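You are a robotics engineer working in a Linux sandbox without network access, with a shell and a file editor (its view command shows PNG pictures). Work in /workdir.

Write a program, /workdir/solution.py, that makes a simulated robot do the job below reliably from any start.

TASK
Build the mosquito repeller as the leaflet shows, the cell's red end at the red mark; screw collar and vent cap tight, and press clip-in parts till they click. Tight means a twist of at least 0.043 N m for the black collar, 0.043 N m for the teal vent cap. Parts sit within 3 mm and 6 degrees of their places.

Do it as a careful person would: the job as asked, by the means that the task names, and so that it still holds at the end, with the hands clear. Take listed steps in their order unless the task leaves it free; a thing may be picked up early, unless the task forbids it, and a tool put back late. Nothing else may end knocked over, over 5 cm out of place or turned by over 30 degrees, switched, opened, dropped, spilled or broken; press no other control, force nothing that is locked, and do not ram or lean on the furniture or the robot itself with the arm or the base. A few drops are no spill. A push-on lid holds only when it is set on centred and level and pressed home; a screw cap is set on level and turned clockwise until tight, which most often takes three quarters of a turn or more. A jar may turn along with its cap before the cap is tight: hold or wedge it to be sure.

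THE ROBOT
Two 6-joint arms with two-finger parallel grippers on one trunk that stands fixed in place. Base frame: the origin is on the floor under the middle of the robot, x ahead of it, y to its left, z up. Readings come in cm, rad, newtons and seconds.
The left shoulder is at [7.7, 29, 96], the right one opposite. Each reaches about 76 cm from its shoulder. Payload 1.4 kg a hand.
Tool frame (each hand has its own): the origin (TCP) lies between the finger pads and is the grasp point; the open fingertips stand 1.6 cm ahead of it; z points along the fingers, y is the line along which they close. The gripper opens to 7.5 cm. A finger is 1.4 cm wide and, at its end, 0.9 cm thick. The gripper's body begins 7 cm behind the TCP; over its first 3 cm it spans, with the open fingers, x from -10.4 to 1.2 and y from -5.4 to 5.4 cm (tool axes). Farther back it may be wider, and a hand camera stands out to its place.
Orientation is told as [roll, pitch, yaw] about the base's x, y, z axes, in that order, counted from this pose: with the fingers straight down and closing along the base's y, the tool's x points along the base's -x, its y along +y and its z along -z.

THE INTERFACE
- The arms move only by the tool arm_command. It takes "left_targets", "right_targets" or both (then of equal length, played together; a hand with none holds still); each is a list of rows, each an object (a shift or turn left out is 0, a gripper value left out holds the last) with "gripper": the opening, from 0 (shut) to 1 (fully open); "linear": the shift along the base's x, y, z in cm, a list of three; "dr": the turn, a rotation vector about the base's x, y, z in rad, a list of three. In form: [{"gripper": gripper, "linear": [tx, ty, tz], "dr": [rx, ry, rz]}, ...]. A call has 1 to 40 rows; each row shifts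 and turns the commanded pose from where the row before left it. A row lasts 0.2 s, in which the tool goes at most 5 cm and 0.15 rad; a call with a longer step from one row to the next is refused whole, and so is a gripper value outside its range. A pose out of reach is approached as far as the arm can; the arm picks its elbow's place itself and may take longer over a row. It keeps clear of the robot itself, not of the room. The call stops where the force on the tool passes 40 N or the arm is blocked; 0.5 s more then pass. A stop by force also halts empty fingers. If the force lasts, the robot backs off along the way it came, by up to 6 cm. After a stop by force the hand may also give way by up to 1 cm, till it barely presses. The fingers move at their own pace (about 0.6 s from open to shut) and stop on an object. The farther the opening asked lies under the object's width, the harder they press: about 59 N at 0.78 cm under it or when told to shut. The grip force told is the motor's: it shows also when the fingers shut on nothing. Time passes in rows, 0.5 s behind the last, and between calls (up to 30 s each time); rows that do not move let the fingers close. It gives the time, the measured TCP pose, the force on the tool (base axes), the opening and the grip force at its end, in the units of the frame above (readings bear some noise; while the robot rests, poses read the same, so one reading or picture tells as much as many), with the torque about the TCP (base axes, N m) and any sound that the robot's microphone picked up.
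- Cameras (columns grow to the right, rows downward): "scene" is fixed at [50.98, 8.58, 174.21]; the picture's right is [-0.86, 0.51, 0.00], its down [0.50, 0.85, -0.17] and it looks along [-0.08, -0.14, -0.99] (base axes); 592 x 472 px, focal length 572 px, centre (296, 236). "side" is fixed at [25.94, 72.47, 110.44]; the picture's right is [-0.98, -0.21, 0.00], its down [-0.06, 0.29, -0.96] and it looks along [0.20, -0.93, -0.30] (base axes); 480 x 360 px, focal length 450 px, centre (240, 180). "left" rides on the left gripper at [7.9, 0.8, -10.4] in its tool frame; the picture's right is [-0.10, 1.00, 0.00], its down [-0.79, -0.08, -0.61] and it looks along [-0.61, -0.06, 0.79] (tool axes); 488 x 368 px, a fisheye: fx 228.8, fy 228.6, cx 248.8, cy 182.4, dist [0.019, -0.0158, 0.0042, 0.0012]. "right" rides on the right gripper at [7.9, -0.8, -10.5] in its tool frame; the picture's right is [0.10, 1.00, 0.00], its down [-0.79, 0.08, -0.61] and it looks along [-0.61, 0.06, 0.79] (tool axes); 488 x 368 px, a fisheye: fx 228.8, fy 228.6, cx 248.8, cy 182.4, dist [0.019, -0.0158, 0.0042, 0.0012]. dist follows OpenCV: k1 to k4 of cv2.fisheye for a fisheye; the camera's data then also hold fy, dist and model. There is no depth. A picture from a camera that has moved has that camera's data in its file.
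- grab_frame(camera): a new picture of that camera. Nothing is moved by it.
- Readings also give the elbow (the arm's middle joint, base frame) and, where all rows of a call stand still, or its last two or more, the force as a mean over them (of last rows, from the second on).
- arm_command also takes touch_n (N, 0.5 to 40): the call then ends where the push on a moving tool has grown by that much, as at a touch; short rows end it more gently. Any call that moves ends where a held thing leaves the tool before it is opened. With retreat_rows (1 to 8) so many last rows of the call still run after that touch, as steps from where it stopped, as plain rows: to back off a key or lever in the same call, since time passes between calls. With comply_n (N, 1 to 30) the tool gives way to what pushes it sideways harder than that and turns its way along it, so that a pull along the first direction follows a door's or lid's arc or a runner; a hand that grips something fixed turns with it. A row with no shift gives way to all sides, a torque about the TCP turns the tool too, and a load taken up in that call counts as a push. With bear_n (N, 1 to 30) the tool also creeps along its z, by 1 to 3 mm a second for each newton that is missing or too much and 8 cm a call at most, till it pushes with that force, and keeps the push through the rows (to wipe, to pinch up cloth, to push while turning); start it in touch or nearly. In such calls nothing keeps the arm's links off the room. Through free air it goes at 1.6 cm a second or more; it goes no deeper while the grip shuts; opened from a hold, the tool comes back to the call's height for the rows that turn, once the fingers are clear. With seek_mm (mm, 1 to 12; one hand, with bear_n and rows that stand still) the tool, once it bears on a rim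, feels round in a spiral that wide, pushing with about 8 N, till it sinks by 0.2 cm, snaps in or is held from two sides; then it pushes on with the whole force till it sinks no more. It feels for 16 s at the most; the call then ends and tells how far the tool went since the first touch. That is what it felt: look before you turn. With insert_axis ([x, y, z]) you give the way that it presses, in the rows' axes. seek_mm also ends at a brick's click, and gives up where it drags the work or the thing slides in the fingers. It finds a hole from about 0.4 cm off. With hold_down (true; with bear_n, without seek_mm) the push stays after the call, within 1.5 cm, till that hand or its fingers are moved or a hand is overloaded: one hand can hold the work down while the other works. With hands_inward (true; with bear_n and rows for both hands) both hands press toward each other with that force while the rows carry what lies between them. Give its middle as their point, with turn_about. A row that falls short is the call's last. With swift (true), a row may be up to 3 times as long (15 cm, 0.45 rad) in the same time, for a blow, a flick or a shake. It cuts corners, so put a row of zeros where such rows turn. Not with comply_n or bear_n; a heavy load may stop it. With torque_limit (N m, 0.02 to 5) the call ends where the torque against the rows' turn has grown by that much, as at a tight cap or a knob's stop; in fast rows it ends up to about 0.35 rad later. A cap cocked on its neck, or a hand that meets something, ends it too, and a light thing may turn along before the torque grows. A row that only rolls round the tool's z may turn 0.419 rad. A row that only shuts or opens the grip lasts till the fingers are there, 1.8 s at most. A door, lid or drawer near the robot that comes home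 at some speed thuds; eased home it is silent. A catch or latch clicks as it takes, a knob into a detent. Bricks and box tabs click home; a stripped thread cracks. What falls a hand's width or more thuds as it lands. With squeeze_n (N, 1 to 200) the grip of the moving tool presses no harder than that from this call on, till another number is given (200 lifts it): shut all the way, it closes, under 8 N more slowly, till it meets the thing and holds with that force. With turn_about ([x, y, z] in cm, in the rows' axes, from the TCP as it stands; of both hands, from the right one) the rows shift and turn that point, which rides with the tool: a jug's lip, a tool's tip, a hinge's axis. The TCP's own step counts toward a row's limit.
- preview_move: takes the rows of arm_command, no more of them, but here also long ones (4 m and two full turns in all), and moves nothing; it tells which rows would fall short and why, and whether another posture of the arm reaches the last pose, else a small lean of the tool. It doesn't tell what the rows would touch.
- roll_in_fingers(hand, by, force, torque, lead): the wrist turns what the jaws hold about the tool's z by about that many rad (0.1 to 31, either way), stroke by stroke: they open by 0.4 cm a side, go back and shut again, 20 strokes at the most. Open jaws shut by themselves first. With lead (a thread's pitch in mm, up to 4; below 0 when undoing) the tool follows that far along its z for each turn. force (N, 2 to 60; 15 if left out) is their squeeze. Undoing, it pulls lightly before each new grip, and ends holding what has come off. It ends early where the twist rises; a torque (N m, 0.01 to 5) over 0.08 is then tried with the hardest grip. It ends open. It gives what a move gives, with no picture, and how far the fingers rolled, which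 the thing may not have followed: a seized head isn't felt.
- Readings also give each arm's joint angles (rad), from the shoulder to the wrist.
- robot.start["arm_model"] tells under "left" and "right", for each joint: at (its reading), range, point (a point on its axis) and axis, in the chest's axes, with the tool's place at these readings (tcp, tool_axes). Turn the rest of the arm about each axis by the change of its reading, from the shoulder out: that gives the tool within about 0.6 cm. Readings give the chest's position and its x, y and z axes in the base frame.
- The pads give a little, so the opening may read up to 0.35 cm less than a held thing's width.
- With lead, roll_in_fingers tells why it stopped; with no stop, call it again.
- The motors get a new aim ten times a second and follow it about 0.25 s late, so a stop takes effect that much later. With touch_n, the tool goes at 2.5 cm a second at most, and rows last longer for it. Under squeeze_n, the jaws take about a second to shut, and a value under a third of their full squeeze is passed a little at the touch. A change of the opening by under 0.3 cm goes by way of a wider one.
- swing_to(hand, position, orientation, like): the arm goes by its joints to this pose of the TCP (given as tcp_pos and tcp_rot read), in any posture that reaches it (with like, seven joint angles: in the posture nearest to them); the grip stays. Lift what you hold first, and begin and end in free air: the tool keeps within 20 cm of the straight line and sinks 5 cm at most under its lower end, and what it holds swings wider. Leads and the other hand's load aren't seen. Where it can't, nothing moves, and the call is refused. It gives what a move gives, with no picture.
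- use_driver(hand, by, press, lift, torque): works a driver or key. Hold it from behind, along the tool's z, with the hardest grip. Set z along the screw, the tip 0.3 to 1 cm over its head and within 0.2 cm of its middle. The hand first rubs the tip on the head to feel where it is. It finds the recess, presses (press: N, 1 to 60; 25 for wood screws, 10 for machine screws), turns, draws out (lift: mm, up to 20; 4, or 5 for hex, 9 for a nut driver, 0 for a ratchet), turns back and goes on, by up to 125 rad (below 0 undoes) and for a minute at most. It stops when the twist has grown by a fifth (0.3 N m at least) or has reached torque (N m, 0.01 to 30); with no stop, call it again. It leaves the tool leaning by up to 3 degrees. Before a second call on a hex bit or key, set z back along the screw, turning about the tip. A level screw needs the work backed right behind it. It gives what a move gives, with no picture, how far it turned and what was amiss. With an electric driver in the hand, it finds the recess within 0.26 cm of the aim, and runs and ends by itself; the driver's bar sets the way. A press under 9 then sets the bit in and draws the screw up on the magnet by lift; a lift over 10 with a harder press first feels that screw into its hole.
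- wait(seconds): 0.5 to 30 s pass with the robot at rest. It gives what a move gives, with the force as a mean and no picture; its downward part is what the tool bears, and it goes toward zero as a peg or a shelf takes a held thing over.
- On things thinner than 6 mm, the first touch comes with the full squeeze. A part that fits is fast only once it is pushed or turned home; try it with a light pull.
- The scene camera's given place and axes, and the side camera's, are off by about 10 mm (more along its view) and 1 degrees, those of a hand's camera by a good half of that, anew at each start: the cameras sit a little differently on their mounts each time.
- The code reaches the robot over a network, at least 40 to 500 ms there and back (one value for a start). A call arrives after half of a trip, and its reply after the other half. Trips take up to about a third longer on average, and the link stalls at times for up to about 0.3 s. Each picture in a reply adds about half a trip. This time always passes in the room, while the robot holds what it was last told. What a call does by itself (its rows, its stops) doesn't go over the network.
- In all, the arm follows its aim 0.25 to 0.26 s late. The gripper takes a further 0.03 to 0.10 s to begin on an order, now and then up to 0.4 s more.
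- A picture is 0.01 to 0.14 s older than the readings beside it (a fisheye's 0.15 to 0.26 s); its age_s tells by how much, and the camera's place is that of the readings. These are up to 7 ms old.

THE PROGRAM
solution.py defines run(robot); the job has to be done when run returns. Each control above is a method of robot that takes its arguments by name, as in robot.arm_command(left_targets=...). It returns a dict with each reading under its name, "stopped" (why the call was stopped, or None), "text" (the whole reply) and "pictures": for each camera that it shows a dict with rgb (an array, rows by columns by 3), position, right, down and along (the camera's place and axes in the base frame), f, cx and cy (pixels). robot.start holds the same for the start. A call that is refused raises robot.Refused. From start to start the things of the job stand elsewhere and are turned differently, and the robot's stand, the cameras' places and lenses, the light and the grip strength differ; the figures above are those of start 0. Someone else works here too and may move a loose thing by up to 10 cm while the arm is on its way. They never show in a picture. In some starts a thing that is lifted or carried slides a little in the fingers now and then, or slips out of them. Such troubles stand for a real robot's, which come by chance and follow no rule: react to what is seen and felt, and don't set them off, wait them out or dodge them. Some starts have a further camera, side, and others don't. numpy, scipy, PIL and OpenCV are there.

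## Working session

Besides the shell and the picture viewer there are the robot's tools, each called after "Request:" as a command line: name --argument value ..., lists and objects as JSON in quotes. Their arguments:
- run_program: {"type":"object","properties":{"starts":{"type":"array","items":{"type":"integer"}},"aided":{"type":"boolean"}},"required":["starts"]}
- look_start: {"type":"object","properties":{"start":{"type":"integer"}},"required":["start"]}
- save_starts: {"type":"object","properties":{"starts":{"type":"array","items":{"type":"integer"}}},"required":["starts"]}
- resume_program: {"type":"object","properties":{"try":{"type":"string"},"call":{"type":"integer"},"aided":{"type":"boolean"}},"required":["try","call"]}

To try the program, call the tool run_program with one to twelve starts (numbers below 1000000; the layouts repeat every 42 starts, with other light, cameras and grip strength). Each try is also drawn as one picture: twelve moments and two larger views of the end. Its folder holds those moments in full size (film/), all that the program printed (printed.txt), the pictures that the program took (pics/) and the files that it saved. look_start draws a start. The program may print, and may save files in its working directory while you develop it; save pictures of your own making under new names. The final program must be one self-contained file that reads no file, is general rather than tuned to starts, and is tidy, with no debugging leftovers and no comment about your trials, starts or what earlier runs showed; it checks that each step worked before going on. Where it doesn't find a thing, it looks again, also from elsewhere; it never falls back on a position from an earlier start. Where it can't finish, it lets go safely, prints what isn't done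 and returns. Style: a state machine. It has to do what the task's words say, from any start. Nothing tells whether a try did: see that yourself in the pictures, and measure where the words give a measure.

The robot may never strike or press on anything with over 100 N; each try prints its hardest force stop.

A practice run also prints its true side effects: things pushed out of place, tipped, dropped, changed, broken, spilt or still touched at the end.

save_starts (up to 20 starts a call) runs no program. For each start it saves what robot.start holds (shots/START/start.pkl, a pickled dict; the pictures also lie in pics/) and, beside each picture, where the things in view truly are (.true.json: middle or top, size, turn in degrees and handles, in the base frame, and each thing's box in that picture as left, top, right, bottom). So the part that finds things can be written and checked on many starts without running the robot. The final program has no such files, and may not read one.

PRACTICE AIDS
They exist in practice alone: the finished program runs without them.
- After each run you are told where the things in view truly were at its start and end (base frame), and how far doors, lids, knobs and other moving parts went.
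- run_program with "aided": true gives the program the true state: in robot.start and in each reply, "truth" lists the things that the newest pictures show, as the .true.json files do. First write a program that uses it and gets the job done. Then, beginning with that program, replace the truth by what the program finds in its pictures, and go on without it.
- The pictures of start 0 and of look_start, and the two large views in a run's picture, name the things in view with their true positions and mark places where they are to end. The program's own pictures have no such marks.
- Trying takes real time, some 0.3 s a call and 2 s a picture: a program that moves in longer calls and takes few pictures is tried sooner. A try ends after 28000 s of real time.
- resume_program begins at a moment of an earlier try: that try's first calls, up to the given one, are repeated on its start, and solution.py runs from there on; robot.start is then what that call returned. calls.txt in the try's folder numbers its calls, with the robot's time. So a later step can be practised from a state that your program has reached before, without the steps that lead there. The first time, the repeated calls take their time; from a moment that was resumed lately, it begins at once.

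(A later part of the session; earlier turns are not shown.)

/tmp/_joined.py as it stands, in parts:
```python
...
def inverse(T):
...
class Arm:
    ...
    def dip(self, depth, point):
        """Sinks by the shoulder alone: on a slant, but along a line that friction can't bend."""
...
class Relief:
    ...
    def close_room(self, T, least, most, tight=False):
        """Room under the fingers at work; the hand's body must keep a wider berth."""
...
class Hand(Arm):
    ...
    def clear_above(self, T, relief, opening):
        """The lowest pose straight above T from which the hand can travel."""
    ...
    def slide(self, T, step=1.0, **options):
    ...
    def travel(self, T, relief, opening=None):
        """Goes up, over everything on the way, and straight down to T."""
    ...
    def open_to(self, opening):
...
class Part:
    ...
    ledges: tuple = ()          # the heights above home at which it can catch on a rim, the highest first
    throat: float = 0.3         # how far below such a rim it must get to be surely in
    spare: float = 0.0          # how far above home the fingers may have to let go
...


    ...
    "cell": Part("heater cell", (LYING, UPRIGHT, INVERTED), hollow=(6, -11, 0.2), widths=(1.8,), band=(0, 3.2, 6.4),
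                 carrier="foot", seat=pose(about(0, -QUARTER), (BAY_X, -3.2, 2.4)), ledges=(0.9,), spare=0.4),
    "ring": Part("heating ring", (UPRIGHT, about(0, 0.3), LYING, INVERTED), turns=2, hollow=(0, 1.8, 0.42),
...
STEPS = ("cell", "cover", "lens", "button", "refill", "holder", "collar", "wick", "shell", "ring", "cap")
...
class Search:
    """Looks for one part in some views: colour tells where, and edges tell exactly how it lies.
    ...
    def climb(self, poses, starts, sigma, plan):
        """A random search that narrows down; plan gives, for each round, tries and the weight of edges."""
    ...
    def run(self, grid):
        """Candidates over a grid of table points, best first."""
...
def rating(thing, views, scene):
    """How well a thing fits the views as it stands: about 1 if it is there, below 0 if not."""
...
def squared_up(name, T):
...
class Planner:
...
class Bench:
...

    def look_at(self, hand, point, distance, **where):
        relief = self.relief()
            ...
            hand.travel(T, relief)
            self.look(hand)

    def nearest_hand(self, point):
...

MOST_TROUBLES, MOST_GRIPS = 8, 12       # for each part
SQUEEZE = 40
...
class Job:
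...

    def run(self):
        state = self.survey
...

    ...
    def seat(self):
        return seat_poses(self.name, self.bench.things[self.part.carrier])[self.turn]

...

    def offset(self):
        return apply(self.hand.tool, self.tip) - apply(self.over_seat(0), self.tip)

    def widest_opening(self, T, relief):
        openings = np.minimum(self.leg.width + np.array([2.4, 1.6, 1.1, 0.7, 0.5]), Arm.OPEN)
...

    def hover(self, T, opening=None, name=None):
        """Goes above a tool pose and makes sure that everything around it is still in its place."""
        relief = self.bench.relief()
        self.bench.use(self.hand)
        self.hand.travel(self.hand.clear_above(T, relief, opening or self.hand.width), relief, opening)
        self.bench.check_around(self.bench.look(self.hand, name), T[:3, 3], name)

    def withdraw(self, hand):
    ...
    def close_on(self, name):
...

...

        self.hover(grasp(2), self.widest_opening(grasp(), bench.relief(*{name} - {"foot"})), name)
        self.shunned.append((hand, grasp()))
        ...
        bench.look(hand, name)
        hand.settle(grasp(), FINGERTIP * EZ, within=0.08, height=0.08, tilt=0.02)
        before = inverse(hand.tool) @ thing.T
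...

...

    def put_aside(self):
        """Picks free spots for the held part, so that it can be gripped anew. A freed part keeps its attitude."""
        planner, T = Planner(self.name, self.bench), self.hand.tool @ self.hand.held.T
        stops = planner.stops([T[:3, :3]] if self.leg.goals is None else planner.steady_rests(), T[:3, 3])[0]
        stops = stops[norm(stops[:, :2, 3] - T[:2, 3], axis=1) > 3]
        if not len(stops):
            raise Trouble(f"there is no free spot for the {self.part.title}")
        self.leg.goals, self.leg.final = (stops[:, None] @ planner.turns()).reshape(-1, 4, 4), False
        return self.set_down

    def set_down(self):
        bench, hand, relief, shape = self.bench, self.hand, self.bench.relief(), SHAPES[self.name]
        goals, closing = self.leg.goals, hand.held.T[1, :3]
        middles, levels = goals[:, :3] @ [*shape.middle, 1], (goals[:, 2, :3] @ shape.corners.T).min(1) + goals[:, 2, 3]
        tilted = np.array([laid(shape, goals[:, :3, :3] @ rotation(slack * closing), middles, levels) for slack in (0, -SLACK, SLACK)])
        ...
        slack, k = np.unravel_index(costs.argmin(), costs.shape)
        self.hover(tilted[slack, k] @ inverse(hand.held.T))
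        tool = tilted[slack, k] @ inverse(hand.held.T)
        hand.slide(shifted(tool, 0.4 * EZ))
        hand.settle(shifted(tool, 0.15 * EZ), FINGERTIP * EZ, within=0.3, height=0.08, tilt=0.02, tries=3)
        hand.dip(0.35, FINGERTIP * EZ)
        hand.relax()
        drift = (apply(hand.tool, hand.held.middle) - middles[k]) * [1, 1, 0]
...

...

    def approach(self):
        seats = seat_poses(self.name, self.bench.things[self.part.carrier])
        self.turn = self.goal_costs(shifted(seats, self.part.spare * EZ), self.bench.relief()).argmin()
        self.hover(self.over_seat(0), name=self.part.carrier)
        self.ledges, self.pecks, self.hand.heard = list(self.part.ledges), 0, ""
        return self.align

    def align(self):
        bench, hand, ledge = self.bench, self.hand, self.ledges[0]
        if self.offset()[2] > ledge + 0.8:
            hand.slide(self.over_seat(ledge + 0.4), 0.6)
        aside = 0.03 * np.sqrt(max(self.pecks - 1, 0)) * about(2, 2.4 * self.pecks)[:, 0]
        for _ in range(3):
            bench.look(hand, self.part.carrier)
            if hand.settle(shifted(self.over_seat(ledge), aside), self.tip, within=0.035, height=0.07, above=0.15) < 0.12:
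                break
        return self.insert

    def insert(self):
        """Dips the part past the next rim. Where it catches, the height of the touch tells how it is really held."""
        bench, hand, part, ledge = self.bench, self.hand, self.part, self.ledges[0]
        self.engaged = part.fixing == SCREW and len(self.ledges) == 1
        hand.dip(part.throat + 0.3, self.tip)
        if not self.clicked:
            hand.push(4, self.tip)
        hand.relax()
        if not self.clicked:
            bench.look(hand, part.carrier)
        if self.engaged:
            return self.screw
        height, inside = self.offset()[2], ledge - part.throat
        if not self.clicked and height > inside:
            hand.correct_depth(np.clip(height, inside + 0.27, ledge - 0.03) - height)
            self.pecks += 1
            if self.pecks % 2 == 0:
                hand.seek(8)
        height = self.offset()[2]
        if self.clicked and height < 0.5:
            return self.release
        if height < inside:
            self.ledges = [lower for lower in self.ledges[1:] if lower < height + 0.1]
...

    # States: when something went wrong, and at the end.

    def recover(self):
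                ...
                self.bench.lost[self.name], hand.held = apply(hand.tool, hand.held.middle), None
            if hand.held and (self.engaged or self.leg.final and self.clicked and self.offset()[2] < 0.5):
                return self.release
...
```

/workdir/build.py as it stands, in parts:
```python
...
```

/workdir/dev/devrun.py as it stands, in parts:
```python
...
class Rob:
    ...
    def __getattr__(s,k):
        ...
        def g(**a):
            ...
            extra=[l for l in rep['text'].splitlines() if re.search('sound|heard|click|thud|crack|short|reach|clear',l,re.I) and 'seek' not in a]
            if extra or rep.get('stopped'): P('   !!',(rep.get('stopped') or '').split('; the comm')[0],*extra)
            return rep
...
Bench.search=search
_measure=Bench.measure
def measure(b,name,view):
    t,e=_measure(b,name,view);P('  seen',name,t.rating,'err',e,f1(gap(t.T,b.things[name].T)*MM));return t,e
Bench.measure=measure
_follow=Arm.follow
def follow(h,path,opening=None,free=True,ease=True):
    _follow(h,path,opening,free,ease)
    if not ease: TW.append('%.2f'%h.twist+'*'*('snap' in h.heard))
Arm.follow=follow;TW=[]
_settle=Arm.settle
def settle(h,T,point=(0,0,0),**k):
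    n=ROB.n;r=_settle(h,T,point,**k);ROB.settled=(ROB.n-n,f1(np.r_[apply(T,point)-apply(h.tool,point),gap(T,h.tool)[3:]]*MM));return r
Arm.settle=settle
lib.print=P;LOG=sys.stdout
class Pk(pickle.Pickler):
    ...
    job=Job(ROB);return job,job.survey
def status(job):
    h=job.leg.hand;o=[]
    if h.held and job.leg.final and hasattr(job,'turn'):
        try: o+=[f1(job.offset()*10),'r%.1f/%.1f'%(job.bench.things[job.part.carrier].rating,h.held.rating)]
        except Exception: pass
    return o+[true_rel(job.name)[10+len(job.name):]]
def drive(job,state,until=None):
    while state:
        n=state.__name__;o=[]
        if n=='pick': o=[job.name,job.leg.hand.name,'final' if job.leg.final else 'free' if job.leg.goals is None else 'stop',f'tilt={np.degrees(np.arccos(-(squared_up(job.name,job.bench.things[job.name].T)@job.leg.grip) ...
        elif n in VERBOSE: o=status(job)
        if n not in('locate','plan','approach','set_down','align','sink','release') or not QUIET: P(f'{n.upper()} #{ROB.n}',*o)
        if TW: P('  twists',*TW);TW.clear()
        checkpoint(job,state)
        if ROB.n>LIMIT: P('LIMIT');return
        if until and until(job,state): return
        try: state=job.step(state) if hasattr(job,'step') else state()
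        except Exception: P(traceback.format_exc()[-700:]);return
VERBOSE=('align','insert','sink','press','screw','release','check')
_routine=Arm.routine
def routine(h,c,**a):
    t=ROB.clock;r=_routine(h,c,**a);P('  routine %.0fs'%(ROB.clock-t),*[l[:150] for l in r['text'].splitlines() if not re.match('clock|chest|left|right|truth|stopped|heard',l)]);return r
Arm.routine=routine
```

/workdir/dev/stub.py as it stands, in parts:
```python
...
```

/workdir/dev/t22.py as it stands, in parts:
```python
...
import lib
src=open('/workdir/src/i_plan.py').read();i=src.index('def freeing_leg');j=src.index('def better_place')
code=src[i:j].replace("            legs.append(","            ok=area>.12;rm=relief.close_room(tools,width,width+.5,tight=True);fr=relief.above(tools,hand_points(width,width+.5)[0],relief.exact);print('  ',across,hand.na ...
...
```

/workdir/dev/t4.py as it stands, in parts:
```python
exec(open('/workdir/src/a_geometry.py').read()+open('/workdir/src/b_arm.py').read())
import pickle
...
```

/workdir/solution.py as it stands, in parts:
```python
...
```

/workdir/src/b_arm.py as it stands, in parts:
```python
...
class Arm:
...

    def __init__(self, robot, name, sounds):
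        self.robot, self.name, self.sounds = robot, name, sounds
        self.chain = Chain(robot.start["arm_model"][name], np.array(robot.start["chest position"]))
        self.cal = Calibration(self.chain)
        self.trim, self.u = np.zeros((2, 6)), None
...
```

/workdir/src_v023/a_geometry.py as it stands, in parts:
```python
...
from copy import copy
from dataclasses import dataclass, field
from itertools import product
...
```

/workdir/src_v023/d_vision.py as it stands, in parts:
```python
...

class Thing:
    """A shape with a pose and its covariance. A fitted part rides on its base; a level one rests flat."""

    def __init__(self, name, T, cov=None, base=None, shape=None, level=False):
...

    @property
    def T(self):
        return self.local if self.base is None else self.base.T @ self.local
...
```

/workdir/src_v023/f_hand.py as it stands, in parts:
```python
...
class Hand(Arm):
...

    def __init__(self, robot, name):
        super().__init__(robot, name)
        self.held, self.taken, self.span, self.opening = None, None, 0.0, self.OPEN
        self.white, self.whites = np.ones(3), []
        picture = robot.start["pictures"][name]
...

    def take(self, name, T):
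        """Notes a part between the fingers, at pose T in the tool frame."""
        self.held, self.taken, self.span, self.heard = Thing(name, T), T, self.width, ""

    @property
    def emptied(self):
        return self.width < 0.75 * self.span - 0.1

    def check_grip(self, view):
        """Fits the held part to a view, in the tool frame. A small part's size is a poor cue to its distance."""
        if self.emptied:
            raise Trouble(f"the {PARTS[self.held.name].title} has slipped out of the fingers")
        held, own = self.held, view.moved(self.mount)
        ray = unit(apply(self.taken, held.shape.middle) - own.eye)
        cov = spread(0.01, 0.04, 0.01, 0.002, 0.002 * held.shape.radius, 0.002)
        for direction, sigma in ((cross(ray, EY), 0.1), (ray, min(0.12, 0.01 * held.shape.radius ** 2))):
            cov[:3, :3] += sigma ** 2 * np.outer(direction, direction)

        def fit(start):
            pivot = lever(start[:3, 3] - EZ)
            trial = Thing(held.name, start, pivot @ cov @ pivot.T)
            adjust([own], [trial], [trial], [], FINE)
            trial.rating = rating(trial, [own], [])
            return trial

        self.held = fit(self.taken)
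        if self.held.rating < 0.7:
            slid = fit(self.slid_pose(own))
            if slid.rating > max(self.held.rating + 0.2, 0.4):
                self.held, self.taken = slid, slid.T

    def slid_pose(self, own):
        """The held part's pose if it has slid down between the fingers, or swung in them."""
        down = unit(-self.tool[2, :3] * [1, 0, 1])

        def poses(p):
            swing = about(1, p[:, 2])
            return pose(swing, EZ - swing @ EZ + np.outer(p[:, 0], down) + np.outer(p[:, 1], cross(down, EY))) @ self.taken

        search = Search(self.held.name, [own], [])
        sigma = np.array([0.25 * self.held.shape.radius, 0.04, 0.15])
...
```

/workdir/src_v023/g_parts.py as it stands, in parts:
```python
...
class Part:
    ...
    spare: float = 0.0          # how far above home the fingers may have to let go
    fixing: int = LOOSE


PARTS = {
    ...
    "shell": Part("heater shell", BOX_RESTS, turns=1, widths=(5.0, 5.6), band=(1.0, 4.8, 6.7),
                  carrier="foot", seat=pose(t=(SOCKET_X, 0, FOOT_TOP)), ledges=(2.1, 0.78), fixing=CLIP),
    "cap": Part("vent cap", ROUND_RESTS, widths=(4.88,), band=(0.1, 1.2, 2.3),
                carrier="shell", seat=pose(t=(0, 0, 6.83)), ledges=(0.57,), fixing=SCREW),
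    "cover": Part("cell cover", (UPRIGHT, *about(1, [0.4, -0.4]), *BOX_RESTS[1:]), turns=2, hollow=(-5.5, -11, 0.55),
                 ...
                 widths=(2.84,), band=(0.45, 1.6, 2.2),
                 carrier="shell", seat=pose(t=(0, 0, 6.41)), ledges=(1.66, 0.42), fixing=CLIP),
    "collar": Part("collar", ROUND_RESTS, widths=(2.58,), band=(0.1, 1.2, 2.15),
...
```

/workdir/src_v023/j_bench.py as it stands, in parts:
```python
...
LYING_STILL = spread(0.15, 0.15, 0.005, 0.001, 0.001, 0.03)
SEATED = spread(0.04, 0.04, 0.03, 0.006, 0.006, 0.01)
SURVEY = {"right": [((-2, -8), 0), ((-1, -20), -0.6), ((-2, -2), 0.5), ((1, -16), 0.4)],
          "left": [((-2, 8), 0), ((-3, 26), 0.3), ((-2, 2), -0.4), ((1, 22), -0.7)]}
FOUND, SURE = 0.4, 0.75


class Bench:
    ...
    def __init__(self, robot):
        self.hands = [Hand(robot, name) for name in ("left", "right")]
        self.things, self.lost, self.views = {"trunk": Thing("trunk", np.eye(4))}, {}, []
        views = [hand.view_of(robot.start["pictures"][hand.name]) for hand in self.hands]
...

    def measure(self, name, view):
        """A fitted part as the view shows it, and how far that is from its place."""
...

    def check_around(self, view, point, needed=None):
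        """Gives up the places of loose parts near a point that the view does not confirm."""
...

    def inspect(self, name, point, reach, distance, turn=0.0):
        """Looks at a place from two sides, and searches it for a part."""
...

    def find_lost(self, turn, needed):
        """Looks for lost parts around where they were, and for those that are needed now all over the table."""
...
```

```bash
cd /workdir && python3 - <<'EOF'
def sub(p,*pairs):
    s=open(p).read()
    for a,b in pairs:
        assert s.count(a)==1,(p,a,s.count(a))
        s=s.replace(a,b)
    open(p,'w').write(s)
def between(p,a,b,new):
    s=open(p).read();i=s.index(a);j=s.index(b,i) if b else len(s);open(p,'w').write(s[:i]+new+s[j:])
open('dev/ed.py','w').write('''def sub(p,*pairs):
    p='/workdir/src/'+p+'.py' if '/' not in p else p
    s=open(p).read()
    for a,b in pairs:
        assert s.count(a)==1,(p,a,s.count(a))
        s=s.replace(a,b)
    open(p,'w').write(s)
def between(p,a,b,new):
    p='/workdir/src/'+p+'.py' if '/' not in p else p
    s=open(p).read();i=s.index(a);j=s.index(b,i) if b else len(s);open(p,'w').write(s[:i]+new+s[j:])
''')
p='src/f_hand.py'
sub(p,('''    def __init__(self, robot, name):
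        super().__init__(robot, name)
        self.held, self.taken, self.span, self.opening = None, None, 0.0, self.OPEN
''','''    def __init__(self, robot, name, sounds):
        super().__init__(robot, name, sounds)
        self.held, self.taken, self.touch, self.span, self.opening = None, None, None, 0.0, self.OPEN
'''))
between(p,'    def take(self','    @property\n    def load_points','''    def take(self, name, T):
        """Notes a part between the fingers, at pose T in the tool frame."""
        self.held, self.taken, self.touch, self.span = Thing(name, T), T, None, self.width

    @property
    def emptied(self):
        return self.width < 0.75 * self.span - 0.1

    def check_grip(self, view):
        """Fits the held part to a view, in the tool frame.

        A small part's size is a poor cue to its distance; a point at which it has touched something is a good one.
        """
        if self.emptied:
            raise Trouble(f"the {PARTS[self.held.name].title} has slipped out of the fingers")
        name, radius, own = self.held.name, self.held.shape.radius, view.moved(self.mount)

        def fit(start, touch=None):
            anchor, depth = (EZ, min(0.12, 0.05 * radius ** 2)) if touch is None else (touch, 0.01)
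            ray, pivot = unit(anchor - own.eye), lever(start[:3, 3] - anchor)
            cov = spread(0.01, 0.04, 0.01, 0.002, 0.06 if radius < 1.5 else 0.012, 0.002)
            for direction, sigma in ((cross(ray, EY), 0.1), (ray, depth)):
                cov[:3, :3] += sigma ** 2 * np.outer(direction, direction)
            trial = Thing(name, start, pivot @ cov @ pivot.T)
            adjust([own], [trial], [trial], [], FINE)
            trial.rating = rating(trial, [own], [])
            return trial

        self.held = fit(self.taken, self.touch)
        if self.held.rating < SURE:
            swings = (0, -QUARTER, QUARTER, np.pi) if radius < 3 else (0,)
            slid = max((fit(self.slid_pose(own, swing)) for swing in swings), key=lambda trial: trial.rating)
            if slid.rating > max(self.held.rating + 0.2, FOUND):
                self.held, self.taken, self.touch = slid, slid.T, None

    def slid_pose(self, own, swing):
        """The held part's pose if it has slid down between the fingers, or swung in them by about this much."""
        down, search = unit(-self.tool[2, :3] * [1, 0, 1]), Search(self.held.name, [own], [])
        middle, R = apply(self.taken, self.held.shape.middle), about(1, swing)
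        start = pose(R, middle - R @ middle) @ self.taken

        def poses(p):
            R = about(1, p[:, 2])
            return pose(R, EZ - R @ EZ + np.outer(p[:, 0], down) + np.outer(p[:, 1], cross(down, EY))) @ start

        sigma = np.array([0.25 * self.held.shape.radius, 0.04, 0.2])
        return search.climb(poses, np.zeros(3), sigma, [(300, 1), (150, 1), (80, 1), (50, 1)])[1]

    def touched(self, point, rise):
        """A touch has shown that a point of the held part stands this much higher than it seemed to the camera."""
        ray = point - self.mount[:3, 3]
        shift = ray * rise / (self.tool[2, :3] @ ray)
        self.taken = self.held.T = shifted(self.held.T, shift)
        self.touch = point + shift

''')
sub('src/d_vision.py',('''

class Thing:''','''
FOUND, SURE = 0.4, 0.75     # ratings of a fit


class Thing:'''))
sub('src/j_bench.py',('FOUND, SURE = 0.4, 0.75\n',''),('SEATED = spread(0.04, 0.04, 0.03, 0.006, 0.006, 0.01)\n',''),
 ('''        self.hands = [Hand(robot, name) for name in ("left", "right")]
''','''        self.sounds = []
        self.hands = [Hand(robot, name, self.sounds) for name in ("left", "right")]
'''))
between('src/j_bench.py','    def measure(','    def check_around','''    def measure(self, name, views):
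        """A fitted part as the views show it, and how far its highest end stands above its place."""
        home, scene = self.things[name], self.scene
        pivot = lever(home.T[:3, 3] - home.middle)
        cov = pivot @ spread(0.04, 0.04, 0.3, 0.05, 0.05, 0.01) @ pivot.T
        fits = [Thing(name, home.T, cov) for _ in range(2)]
        for seen, step in zip(fits, (np.zeros(6), best_nudge(views[-1], [home], scene, home.T[:3, 3], cov))):
            adjust(views, [seen], [seen], scene, FINE[2:], [nudged(home.T, step)])
            seen.rating = rating(seen, views, scene)
        best = fits[fits[1].rating > fits[0].rating + 0.15]
        ends = np.outer(home.shape.corners[:, 2], EZ)
        return best, (apply(best.T, ends) - apply(home.T, ends))[:, 2].max()

''')
between('src/j_bench.py','    def inspect(','    def find_lost','''    def look_around(self, point, distance, turn=0.0):
        """Looks at a place from two sides."""
        hand = self.nearest_hand(point)
        for bearing, slant in ((-0.6, 0.45), (0.6, 0.7)):
            self.look_at(hand, point, distance, bearing=bearing + wrap(turn, 1.5), slant=slant)

    def inspect(self, name, point, reach, distance, turn=0.0):
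        """Searches a place for a part, with fresh views."""
        self.views = []
        self.look_around(point, distance, turn)
        return self.search(name, table_grid(point[:2] - reach, point[:2] + reach, 0.3))

''')
p='src/g_parts.py'
sub(p,('''    fixing: int = LOOSE
''','''    fixing: int = LOOSE
    straddle: float = 0.0       # how far the fingertips open to press on its top
'''),('ledges=(2.1, 0.78), fixing=CLIP)','ledges=(2.1, 0.78), fixing=CLIP, straddle=3.2)'),
('ledges=(0.57,), fixing=SCREW)','ledges=(0.57,), fixing=SCREW, straddle=1.5)'),
('seat=pose(t=(0, 0, 6.41)), ledges=(1.66, 0.42), fixing=CLIP)','seat=pose(about(2, -0.045), (0, 0, 6.41)), ledges=(1.66, 0.42), fixing=CLIP, straddle=1.1)'))
sub('src/a_geometry.py',('dataclass, field','dataclass'))
s=open('src/i_plan.py').read()
s+='''

def pressing_leg(name, bench):
    """The hand and its pose for pressing on top of a fitted part with the fingertips, or None."""
    thing, opening, relief = bench.things[name], PARTS[name].straddle, bench.relief()
    yaws, tilts = (g.ravel() for g in np.meshgrid(YAWS, np.arange(-2, 4) * np.pi / 18))
    R = about(2, yaws) @ about(1, tilts) @ DOWN
    grips = pose(R, thing.shape.corners[:, 2].max() * EZ - FINGERTIP * R[..., 2])
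    tools = shifted(thing.T @ grips, 0.3 * EZ)
    room, legs = relief.close_room(tools, opening, opening, tight=True), []
    for hand in bench.hands:
        reach = np.minimum(hand.cal.solve(tools)[1], hand.cal.solve(shifted(tools, 3 * EZ))[1])
        cost = 8 * tilts ** 2 + 3 * np.maximum(0.3 - reach, 0) + 99 * ((reach < 0.05) | (room < -0.1))
        legs.append(Leg(hand, grips[cost.argmin()], opening, None, False, cost.min()))
    return min((leg for leg in legs if leg.cost < 99), key=lambda leg: leg.cost, default=None)


def likeliest_hole(misses, play):
    """Where a hole most likely is, given the offsets at which a part has caught on its rim and its play each way."""
    grid = table_grid((-0.4, -0.4), (0.4, 0.4), 0.02)[..., :2]
    odds = (1 + (norm(grid, axis=-1) / 0.12) ** 2) ** -2.5
    for miss in misses:
        odds *= 1 - 0.85 * np.exp(-0.5 * norm((grid - miss[:2]) / play, axis=-1) ** 2)
    return np.r_[grid.reshape(-1, 2)[cv2.GaussianBlur(odds, (0, 0), 2).argmax()], 0]
'''
open('src/i_plan.py','w').write(s)
EOF
cat > /tmp/t.py <<'EOF'
import sys;sys.path.insert(0,'/workdir/dev')
from lib import *
m=[]
for k in range(16):
    a=likeliest_hole(m,np.array([.055,.055]));print((a[:2]*10).round(1),end=' ');m.append(a)
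print();m=[]
for k in range(8):
    a=likeliest_hole(m,np.array([.25,.055]));print((a[:2]*10).round(1),end=' ');m.append(a)
EOF
python3 /tmp/t.py
```

```text
[0. 0.] [-0.2  0. ] [0.8 0. ] [-0.2 -0.8] [-0.2  0.8] [-1.2  0. ] [ 0.8 -0.8] [0.6 1. ] [-0.8 -1. ] [-1.  1.] [1.4 0.4] [ 0.2 -1.6] [0.  1.6] [ 1.6 -0.8] [-1.6 -0.6] [1.2 1.4] 
[0. 0.] [ 0.  -0.6] [0.  0.8] [ 0.  -1.2] [0.  0.4] [0.  1.6] [ 0.  -1.8] [ 0.  -0.4] 
```

```bash
cd /workdir && cat > /tmp/e.py <<'EOF'
import sys;sys.path.insert(0,'/workdir/dev')
from ed import *
sub('i_plan',('1 - 0.85 * np.exp(-0.5 * norm((grid - miss[:2]) / play, axis=-1) ** 2)','1 - 0.92 * np.exp(-0.5 * norm((grid - miss[:2]) / play, axis=-1) ** 4)'))
sub('g_parts',('''    throat: float = 0.3 ''','''    play: tuple = (0.05, 0.05)  # how far off it can be, along the carrier's x and y, and still go in
    throat: float = 0.3 '''),('ledges=(0.9,), spare=0.4)','ledges=(0.9,), play=(0.3, 0.055), spare=0.4)'))
between('k_job','MOST_TROUBLES, MOST','    def run(self)','''MOST_TROUBLES, MOST_GRIPS, MOST_MISSES = 12, 16, 14     # for each part
SQUEEZE, PRESSES = 40, (8, 14, 21, 28)                  # N
TIGHT = 0.043                                           # N m
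SLIPPING_TWIST = 3.7 * TIGHT                            # the fingers slip on a screwed part at about this twist
FINGER_FRICTION = 0.73
SINK_PER_RAD = 0.05


class Job:
    """The state machine. Each state is a method that returns the next state."""

    def __init__(self, robot):
        self.bench, self.refusal = Bench(robot), robot.Refused
        self.todo, self.leg, self.foot_slides = list(STEPS), None, 0
        self.begin_part()

    def begin_part(self):
        self.troubles, self.grips, self.shunned = 0, 0, []
        self.turn, self.ledges, self.misses, self.pressed = 0, [], [], []
        self.engaged, self.screwed, self.stiff_strokes = False, 0.0, 0
        self.bench.sounds.clear()
        self.heard_before = 0

''')
between('k_job','    @property\n    def clicked','    @property\n    def seat','''    @property
    def clicked(self):
        return self.part.fixing == CLIP and self.bench.sounds[self.heard_before:][-1:] == ["snap"]

    @property
    def open_clips(self):
        """How many clips are open, going by what has been heard since this part was begun."""
        return (self.part.fixing == CLIP) + self.bench.sounds.count("pop") - self.bench.sounds.count("snap")

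    @property
    def carrier(self):
        return self.bench.things[self.part.carrier]

''')
sub('k_job',('return seat_poses(self.name, self.bench.things[self.part.carrier])[self.turn]','return seat_poses(self.name, self.carrier)[self.turn]'),
('''    def offset(self):
        return apply(self.hand.tool, self.tip) - apply(self.over_seat(0), self.tip)
''','''    def offset(self):
        """Where the tip is from its place at home, in the carrier's axes."""
        return (apply(self.hand.tool, self.tip) - apply(self.over_seat(0), self.tip)) @ self.carrier.T[:3, :3]
'''),
('''    def hover(self, T, opening=None, name=None):''','''    def hover(self, hand, T, opening=None, name=None):'''),
('''        self.bench.use(self.hand)
        self.hand.travel(self.hand.clear_above(T, relief, opening or self.hand.width), relief, opening)
        self.bench.check_around(self.bench.look(self.hand, name), T[:3, 3], name)
''','''        self.bench.use(hand)
        hand.travel(hand.clear_above(T, relief, opening or hand.width), relief, opening)
        self.bench.check_around(self.bench.look(hand, name), T[:3, 3], name)
'''),
('self.hover(grasp(2),','self.hover(hand, grasp(2),'),
('hand.settle(grasp(), FINGERTIP * EZ, within=0.08, height=0.08, tilt=0.02)','hand.settle(grasp(), FINGERTIP * EZ, within=0.07, tilt=0.025)'),
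('self.hover(tilted[slack, k]','self.hover(hand, tilted[slack, k]'),
('''        hand.settle(shifted(tool, 0.15 * EZ), FINGERTIP * EZ, within=0.3, height=0.08, tilt=0.02, tries=3)
        hand.dip(0.35, FINGERTIP * EZ)
''','''        hand.settle(tool, FINGERTIP * EZ, within=0.3, tilt=0.03, above=(0.1, 0.55))
        hand.dip((hand.tool - tool)[2, 3] + 0.25, FINGERTIP * EZ)
'''))
between('k_job','    def put_aside','    def set_down','''    def put_aside(self):
        """Picks free spots for the held part, so that it can be gripped anew. A freed part keeps its attitude."""
        planner, T = Planner(self.name, self.bench), self.hand.tool @ self.hand.held.T
        for rests in (planner.steady_rests(), [T[:3, :3]])[self.leg.goals is None:]:
            stops = planner.stops(rests, T[:3, 3])[0]
            goals = (stops[norm(stops[:, :2, 3] - T[:2, 3], axis=1) > 3, None] @ planner.turns()).reshape(-1, 4, 4)
            if len(goals) and self.goal_costs(goals, planner.relief).min() < 5:
                break
        if not len(goals):
            raise Trouble(f"there is no free spot for the {self.part.title}")
        self.leg.goals, self.leg.final = goals, False
        return self.set_down

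''')
between('k_job','    def approach','    # States: when something','''    def approach(self):
        self.turn = self.goal_costs(shifted(seat_poses(self.name, self.carrier), self.part.spare * EZ), self.bench.relief()).argmin()
        self.hover(self.hand, self.over_seat(0), name=self.part.carrier)
        self.ledges, self.misses, self.heard_before = list(self.part.ledges), [], len(self.bench.sounds)
        return self.align

    def align(self):
        """Lines the part up just above the next rim, where the hole is likeliest to be."""
        bench, hand, ledge = self.bench, self.hand, self.ledges[0]
        aside = self.carrier.T[:3, :3] @ likeliest_hole(self.misses, self.part.play)
        if self.goal_costs(shifted(self.seat, self.part.spare * EZ)[None], bench.relief())[0] > 5:
            print(f"the {self.part.title} sits badly in the fingers")
            return self.put_aside
        if self.offset()[2] > ledge + 1.0:
            hand.slide(self.over_seat(ledge + 0.5), 0.6)
        for k in range(3):
            if k or not self.misses:
                bench.look(hand, self.part.carrier)
            if hand.settle(shifted(self.over_seat(ledge), aside), self.tip, within=0.03, above=(0.2, 0.65),
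                           tilt=0.008 + 0.04 / hand.held.shape.radius, free=ledge == self.part.ledges[0]) < 0.25:
                break
        return self.insert

    def insert(self):
        """Dips the part past the next rim, and looks how far it has got."""
        hand, part, ledge = self.hand, self.part, self.ledges[0]
        last = len(self.ledges) == 1
        self.engaged = part.fixing == SCREW and last
        hand.dip(self.offset()[2] - ledge + part.throat + 0.35, self.tip)
        hand.relax()
        if self.clicked:
            return self.release
        self.bench.look(hand, part.carrier)
        height = self.offset()[2]
        if self.engaged:
            return self.screw
        if part.fixing == CLIP and last:
            return self.press if height < ledge - 0.12 else self.caught
        if height > ledge - part.throat:
            return self.caught
        if last:
            return self.sink
        self.ledges, self.misses = self.ledges[1:], []
        return self.align if height > self.ledges[0] else self.insert

    def caught(self):
        """The part has come down on the rim. The height of that touch tells how it is really held."""
        before = self.offset()
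        rise = self.ledges[0] - 0.03 - before[2]
        self.hand.touched(self.tip, rise * (0.8 if rise < 0 else 0.3 if self.misses else 0.6))
        self.misses = [miss + self.offset() - before for miss in (*self.misses, before)]
        if len(self.misses) > MOST_MISSES:
            self.leg.final = self.name == "wick" and self.troubles % 3 < 2
            raise Trouble(f"the {self.part.title} does not find its way in")
        return self.align

    def sink(self):
        """Lowers a loose part to the bottom."""
        hand, spare = self.hand, self.part.spare
        if self.offset()[2] > spare + 0.4:
            hand.slide(self.over_seat(spare + 0.2), 0.4, free=False)
        hand.push(4, self.tip)
        hand.relax()
        self.bench.look(hand, self.part.carrier)
        if self.offset()[2] > self.ledges[0] - self.part.throat:
            return self.caught
        self.engaged = True
        return self.release

    def press_until(self, done, hand, point):
        for force in PRESSES:
            if not done():
                hand.push(force, point)
        hand.relax()

    def press(self):
        self.press_until(lambda: "snap" in self.bench.sounds[self.heard_before:], self.hand, self.tip)
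        if "snap" in self.bench.sounds[self.heard_before:]:
            return self.release
        self.bench.look(self.hand, self.part.carrier)
        return self.release if self.offset()[2] < 0.1 else self.caught

    def turned(self, angle, height):
        """The tool pose after a clockwise turn about the seat's axis."""
        R, axis = about(2, -angle), self.seat[:3, 3]
        return pose(R, axis - R @ axis) @ self.over_seat(height)

    def stroke_ends(self):
        """How far the hand can turn back and on about the seat's axis."""
        angles = np.arange(-40, 41) / 10
        tools = self.turned(angles, 0.1)
        room = self.bench.relief().close_room(tools, self.leg.width, self.leg.width + 1.0, tight=True)
        blocked = angles[(self.hand.cal.solve(tools)[1] < 0.07) | (room < min(room[40], 0) - 0.1)]
        first, last = blocked[blocked < 0].max(initial=-4) + 0.1, blocked[blocked > 0].min(initial=4) - 0.1
        if last - first < 0.7:
            raise Trouble(f"there is no room to turn the {self.part.title}")
        return first, last

    def arc(self, end, sink=0.0, **options):
        """Turns the hand about the seat's axis to an angle, sinking by so much for each rad."""
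        hand, roll = self.hand, self.hand.u[5]
        turns = np.linspace(0, end - self.angle, int(abs(end - self.angle) / 0.12) + 2)[1:]
        try:
            hand.follow([hand.cal.joints_for(self.turned(self.angle + turn, max(self.height - sink * turn, 0))) for turn in turns], **options)
        finally:
            turn = roll - hand.u[5]
            self.angle, self.height = self.angle + turn, max(self.height - sink * turn, 0)

    def screw(self):
        self.angle, self.height = 0.0, np.clip(self.offset()[2] - 0.15, 0, self.part.ledges[-1])
        self.range, self.screwed, self.stiff_strokes = self.stroke_ends(), 0.0, 0
        return self.stroke if self.range[1] > 0.6 else self.wind_back

    def stroke(self):
        """Turns the part on, with a grip so light that the fingers slip once it is well past tight."""
        hand, start, stiff = self.hand, self.angle, False
        hand.grip(0, squeeze_n=100 * SLIPPING_TWIST / (FINGER_FRICTION * self.leg.width))
        if abs(hand.width - self.leg.width) > 0.3:
            raise Trouble(f"the {self.part.title} is not between the fingers")
        end = min(self.range[1], start + 0.7) if self.stiff_strokes else self.range[1]
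        try:
            for angle in np.linspace(start, end, int((end - start) / 1.5) + 2)[1:]:
                if not stiff:
                    self.arc(angle, SINK_PER_RAD, free=False, ease=False, torque_limit=1.5 * TIGHT)
                    stiff = hand.twist > SLIPPING_TWIST
        except Stopped as stop:
            stiff = "torque" in str(stop)
        self.screwed += self.angle - start + 0.1
        self.stiff_strokes = self.stiff_strokes + 1 if stiff else 0
        return self.release if self.stiff_strokes >= 3 or self.screwed > 25 else self.wind_back

    def wind_back(self):
        """Lets go, and centres the hand for the next stroke."""
        hand = self.hand
        hand.relax()
        hand.grip(self.leg.width + 0.9)
        if self.range[1] - self.angle < 1:
            self.arc(max(self.range[0], self.angle - 2) if self.stiff_strokes else self.range[0])
        hand.settle(self.turned(self.angle, self.height), hand.held.middle, within=0.08, tilt=0.03, above=(-0.15, 0.15))
        return self.stroke

    def release(self):
        bench, hand, self.engaged = self.bench, self.hand, False
        hand.relax()
        base, opening = self.carrier.base or self.carrier, self.widest_opening(hand.tool, bench.relief())
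        bench.place(Thing(self.name, inverse(base.T) @ self.seat, base=base))
        self.leg.grip, self.pressed = inverse(squared_up(self.name, self.seat)) @ self.over_seat(0.1), []
        hand.open_to(opening)
        self.withdraw(hand)
        return self.check

    def seen_home(self, views):
        seen, rise = self.bench.measure(self.name, views)
        return seen.rating > (SURE if len(views) == 1 else 0.6) and rise < 0.25, seen.rating > FOUND and rise < 1.5

    def check(self):
        """A clip-in part is home if it has clicked; any other must be seen in its place."""
        bench, part = self.bench, self.part
        if self.open_clips > 0 and self.to_press():
            return self.press_home
        home = near = part.fixing == CLIP and self.open_clips <= 0
        if not home:
            home, near = self.seen_home([bench.look(self.hand, self.name)])
        if not home:
            bench.views = []
            bench.look_around(bench.things[self.name].middle, 18, 0.3 * self.troubles, self.name)
            home, near = self.seen_home(bench.views) if bench.views else (False, False)
        if home and (part.fixing != SCREW or self.stiff_strokes):
            if self.open_clips > 0:
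                print("a clip has not been heard to click")
            self.todo.pop(0)
            self.begin_part()
            return self.locate if self.todo else self.finish
        print(f"the {part.title} is not home yet")
        self.troubles += 1
        if self.troubles >= MOST_TROUBLES:
            return self.finish
        if part.fixing == SCREW and near:
            return self.grip_again
        bench.lose(self.name)
        return self.locate

    def to_press(self):
        """The fitted parts whose clips may be open, and that have not been pressed yet."""
        fitted = [name for name in reversed(STEPS) if name in self.bench.things and self.bench.things[name].base]
        on_top = [name for name in fitted if STEPS.index(name) > STEPS.index("button")][:1]
        names = [name for name in (*on_top, "button", "lens", "cover") if name in fitted and (PARTS[name].fixing == CLIP or name == "cap")]
        return [name for name in names if name not in self.pressed and (name == self.name or "pop" in self.bench.sounds)]

    def press_home(self):
        """Presses on top of a fitted part with the fingertips."""
        name, point = self.to_press()[0], FINGERTIP * EZ
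        self.pressed.append(name)
        leg = pressing_leg(name, self.bench)
        if leg:
            hand, before = leg.hand, self.open_clips
            self.hover(hand, shifted(self.bench.things[name].T @ leg.grip, 0.5 * EZ), leg.width, name)
            tool = shifted(self.bench.things[name].T @ leg.grip, 0.2 * EZ)
            hand.slide(shifted(tool, 0.8 * EZ))
            hand.settle(tool, point, within=0.08, tilt=0.04, above=(0.5, 1.0))
            hand.dip(1.1, point)
            self.press_until(lambda: self.open_clips < before, hand, point)
            self.withdraw(hand)
        return self.check

    def grip_again(self):
        """Goes back to a part that sits on its thread, where it must not be lifted."""
        self.close_on(self.name)
        self.hand.take(self.name, inverse(self.hand.tool) @ self.seat)
        del self.bench.things[self.name]
        self.engaged = True
        return self.screw

''')
sub('k_job',('(self.engaged or self.leg.final and self.clicked and self.offset()[2] < 0.5)','(self.engaged or self.leg.final and self.clicked)'))
sub('j_bench',('''    def look_at(self, hand, point, distance, **where):''','''    def look_at(self, hand, point, distance, name=None, **where):'''),
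('''            self.look(hand)
''','''            self.look(hand, name)
'''),('def look_around(self, point, distance, turn=0.0):','def look_around(self, point, distance, turn=0.0, name=None):'),
('self.look_at(hand, point, distance, bearing=bearing + wrap(turn, 1.5), slant=slant)','self.look_at(hand, point, distance, name, bearing=bearing + wrap(turn, 1.5), slant=slant)'))
EOF
python3 /tmp/e.py && python3 - <<'EOF'
import sys;sys.path.insert(0,'/workdir/dev')
from lib import *
st=start_of(0);c=Chain(st['arm_model']['left'],np.array(st['chest position']))
u=c.joints(st['left_joint angles']);T=c.forward(u)
print(c.solve(pose(about(2,-.3)@T[:3,:3],T[:3,3]))[0]-u, c.low,c.high)
EOF
```

```text
[-0.04  0.02 -0.02  0.01 -0.   -0.26] [-3.02 -1.54 -1.05 -3.11 -1.54 -2.06] [ 2.58  2.06  1.48 -0.03  1.54  2.06]
```

```bash
cd /workdir && cat > /tmp/e.py <<'EOF'
import sys;sys.path.insert(0,'/workdir/dev')
from ed import *
sub('k_job',('''        if not home:
            home, near = self.seen_home([''','''        if not home and not self.pressed:
            home, near = self.seen_home(['''))
p='/workdir/dev/devrun.py'
between(p,'_measure=Bench','lib.print=P','''_measure=Bench.measure
def measure(b,name,views):
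    t,e=_measure(b,name,views);P('  seen',name,len(views),t.rating,'rise',e,true_rel(name)[10+len(name):]);return t,e
Bench.measure=measure
_follow=Arm.follow
def follow(h,path,opening=None,free=True,ease=True,**k):
    u=h.u[5]
    try: _follow(h,path,opening,free,ease,**k)
    except Stopped as e:
        if not ease: TW.append('%.1f:STOP'%(u-h.u[5]))
        raise
    if not ease: TW.append('%.1f:%.2f'%(u-h.u[5],h.twist))
Arm.follow=follow;TW=[]
''')
between(p,'def status(job)',None,'''def status(job):
    h=job.leg.hand;o=[]
    if h.held and job.leg.final:
        try:
            o+=[f1(job.offset()*10),'r%.1f/%.1f'%(job.carrier.rating,h.held.rating)]
            t,f=ROB.truth.get(job.name),ROB.truth.get('foot')
            foot=job.bench.things['foot'];W=h.tool@h.held.T
            e=(apply(W,h.held.shape.middle)-foot.middle)-(np.array(t['centre'])-f['centre']);x=unit(h.tool[:3,0]*[1,1,0])
            o+=['err',f1(np.array([e@x,e@np.cross(x,EZ),e[2]])*10),'t%.0f'%np.degrees(np.arccos(W[2,2]))]
        except Exception: pass
    return o+[true_rel(job.name)[10+len(job.name):]]
CHAINS=[STEPS,STEPS[:4],STEPS[4:8],('refill',*STEPS[8:])]
def start_number(): return int(os.getcwd().split('start')[-1])
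def drive(job,state,until=None,skip=False):
    while state:
        n=state.__name__;o=[]
        if n=='finish' and skip and len(job.todo)>1:
            P('SKIP',job.name)
            if job.holding: job.hand.open_to(4);job.withdraw(job.hand)
            gone={job.name}
            for k in STEPS:
                if PARTS[k].carrier in gone: gone.add(k)
            job.todo=[k for k in job.todo if k not in gone];job.begin_part()
            if job.todo: state=job.locate;continue
        if n=='pick': o=[job.name,job.leg.hand.name,'final' if job.leg.final else 'free' if job.leg.goals is None else 'stop',f'tilt={np.degrees(np.arccos(min(1,-(squared_up(job.name,job.bench.things[job.name].T)@job.leg.grip)[2,2]))):.0f}',job.leg.cost]
        elif n in VERBOSE: o=status(job)
        if n not in('locate','plan','approach','set_down','align','insert','sink','stroke','wind_back','check') or not QUIET:
            if TW: P('  twists',*TW);TW.clear()
            P(f'{n.upper()} #{ROB.n}',*o)
        if n not in('stroke','wind_back'): checkpoint(job,state)
        if ROB.n>LIMIT: P('LIMIT');return
        if until and until(job,state): return
        try: state=job.step(state)
        except Exception: P(traceback.format_exc()[-700:]);return
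VERBOSE=('align','insert','sink','press','screw','release','caught')
''')
sub(p,("if extra or rep.get('stopped'): P(","if extra or rep.get('stopped') and 'torque' not in rep['stopped']: P("))
open('/workdir/dev/stub.py','w').write('''import sys
sys.path.insert(0,'/workdir/dev')
import devrun as D
from devrun import *
D.QUIET=True;D.LIMIT=480
def run(robot):
    lib.MOST_TROUBLES=4
    job,state=begin(robot);job.todo=list(CHAINS[start_number()//42%4]);drive(job,state,skip=True)
''')
EOF
python3 /tmp/e.py; cp dev/stub.py solution.py; python3 build.py /tmp/s.py; python3 dev/lint.py /tmp/s.py; python3 -c "
import sys;sys.path.insert(0,'dev');import devrun"
```

```text
undefined set()
once []
attrs {'arm_command', 'default_rng', 'swing_to', 'from_rotvec', 'as_matrix', 'wait', 'integers', 'from_matrix', 'Refused', 'as_euler', 'permutation', 'as_rotvec', 'setter', 'grab_frame', 'from_euler'}
stored once []
```

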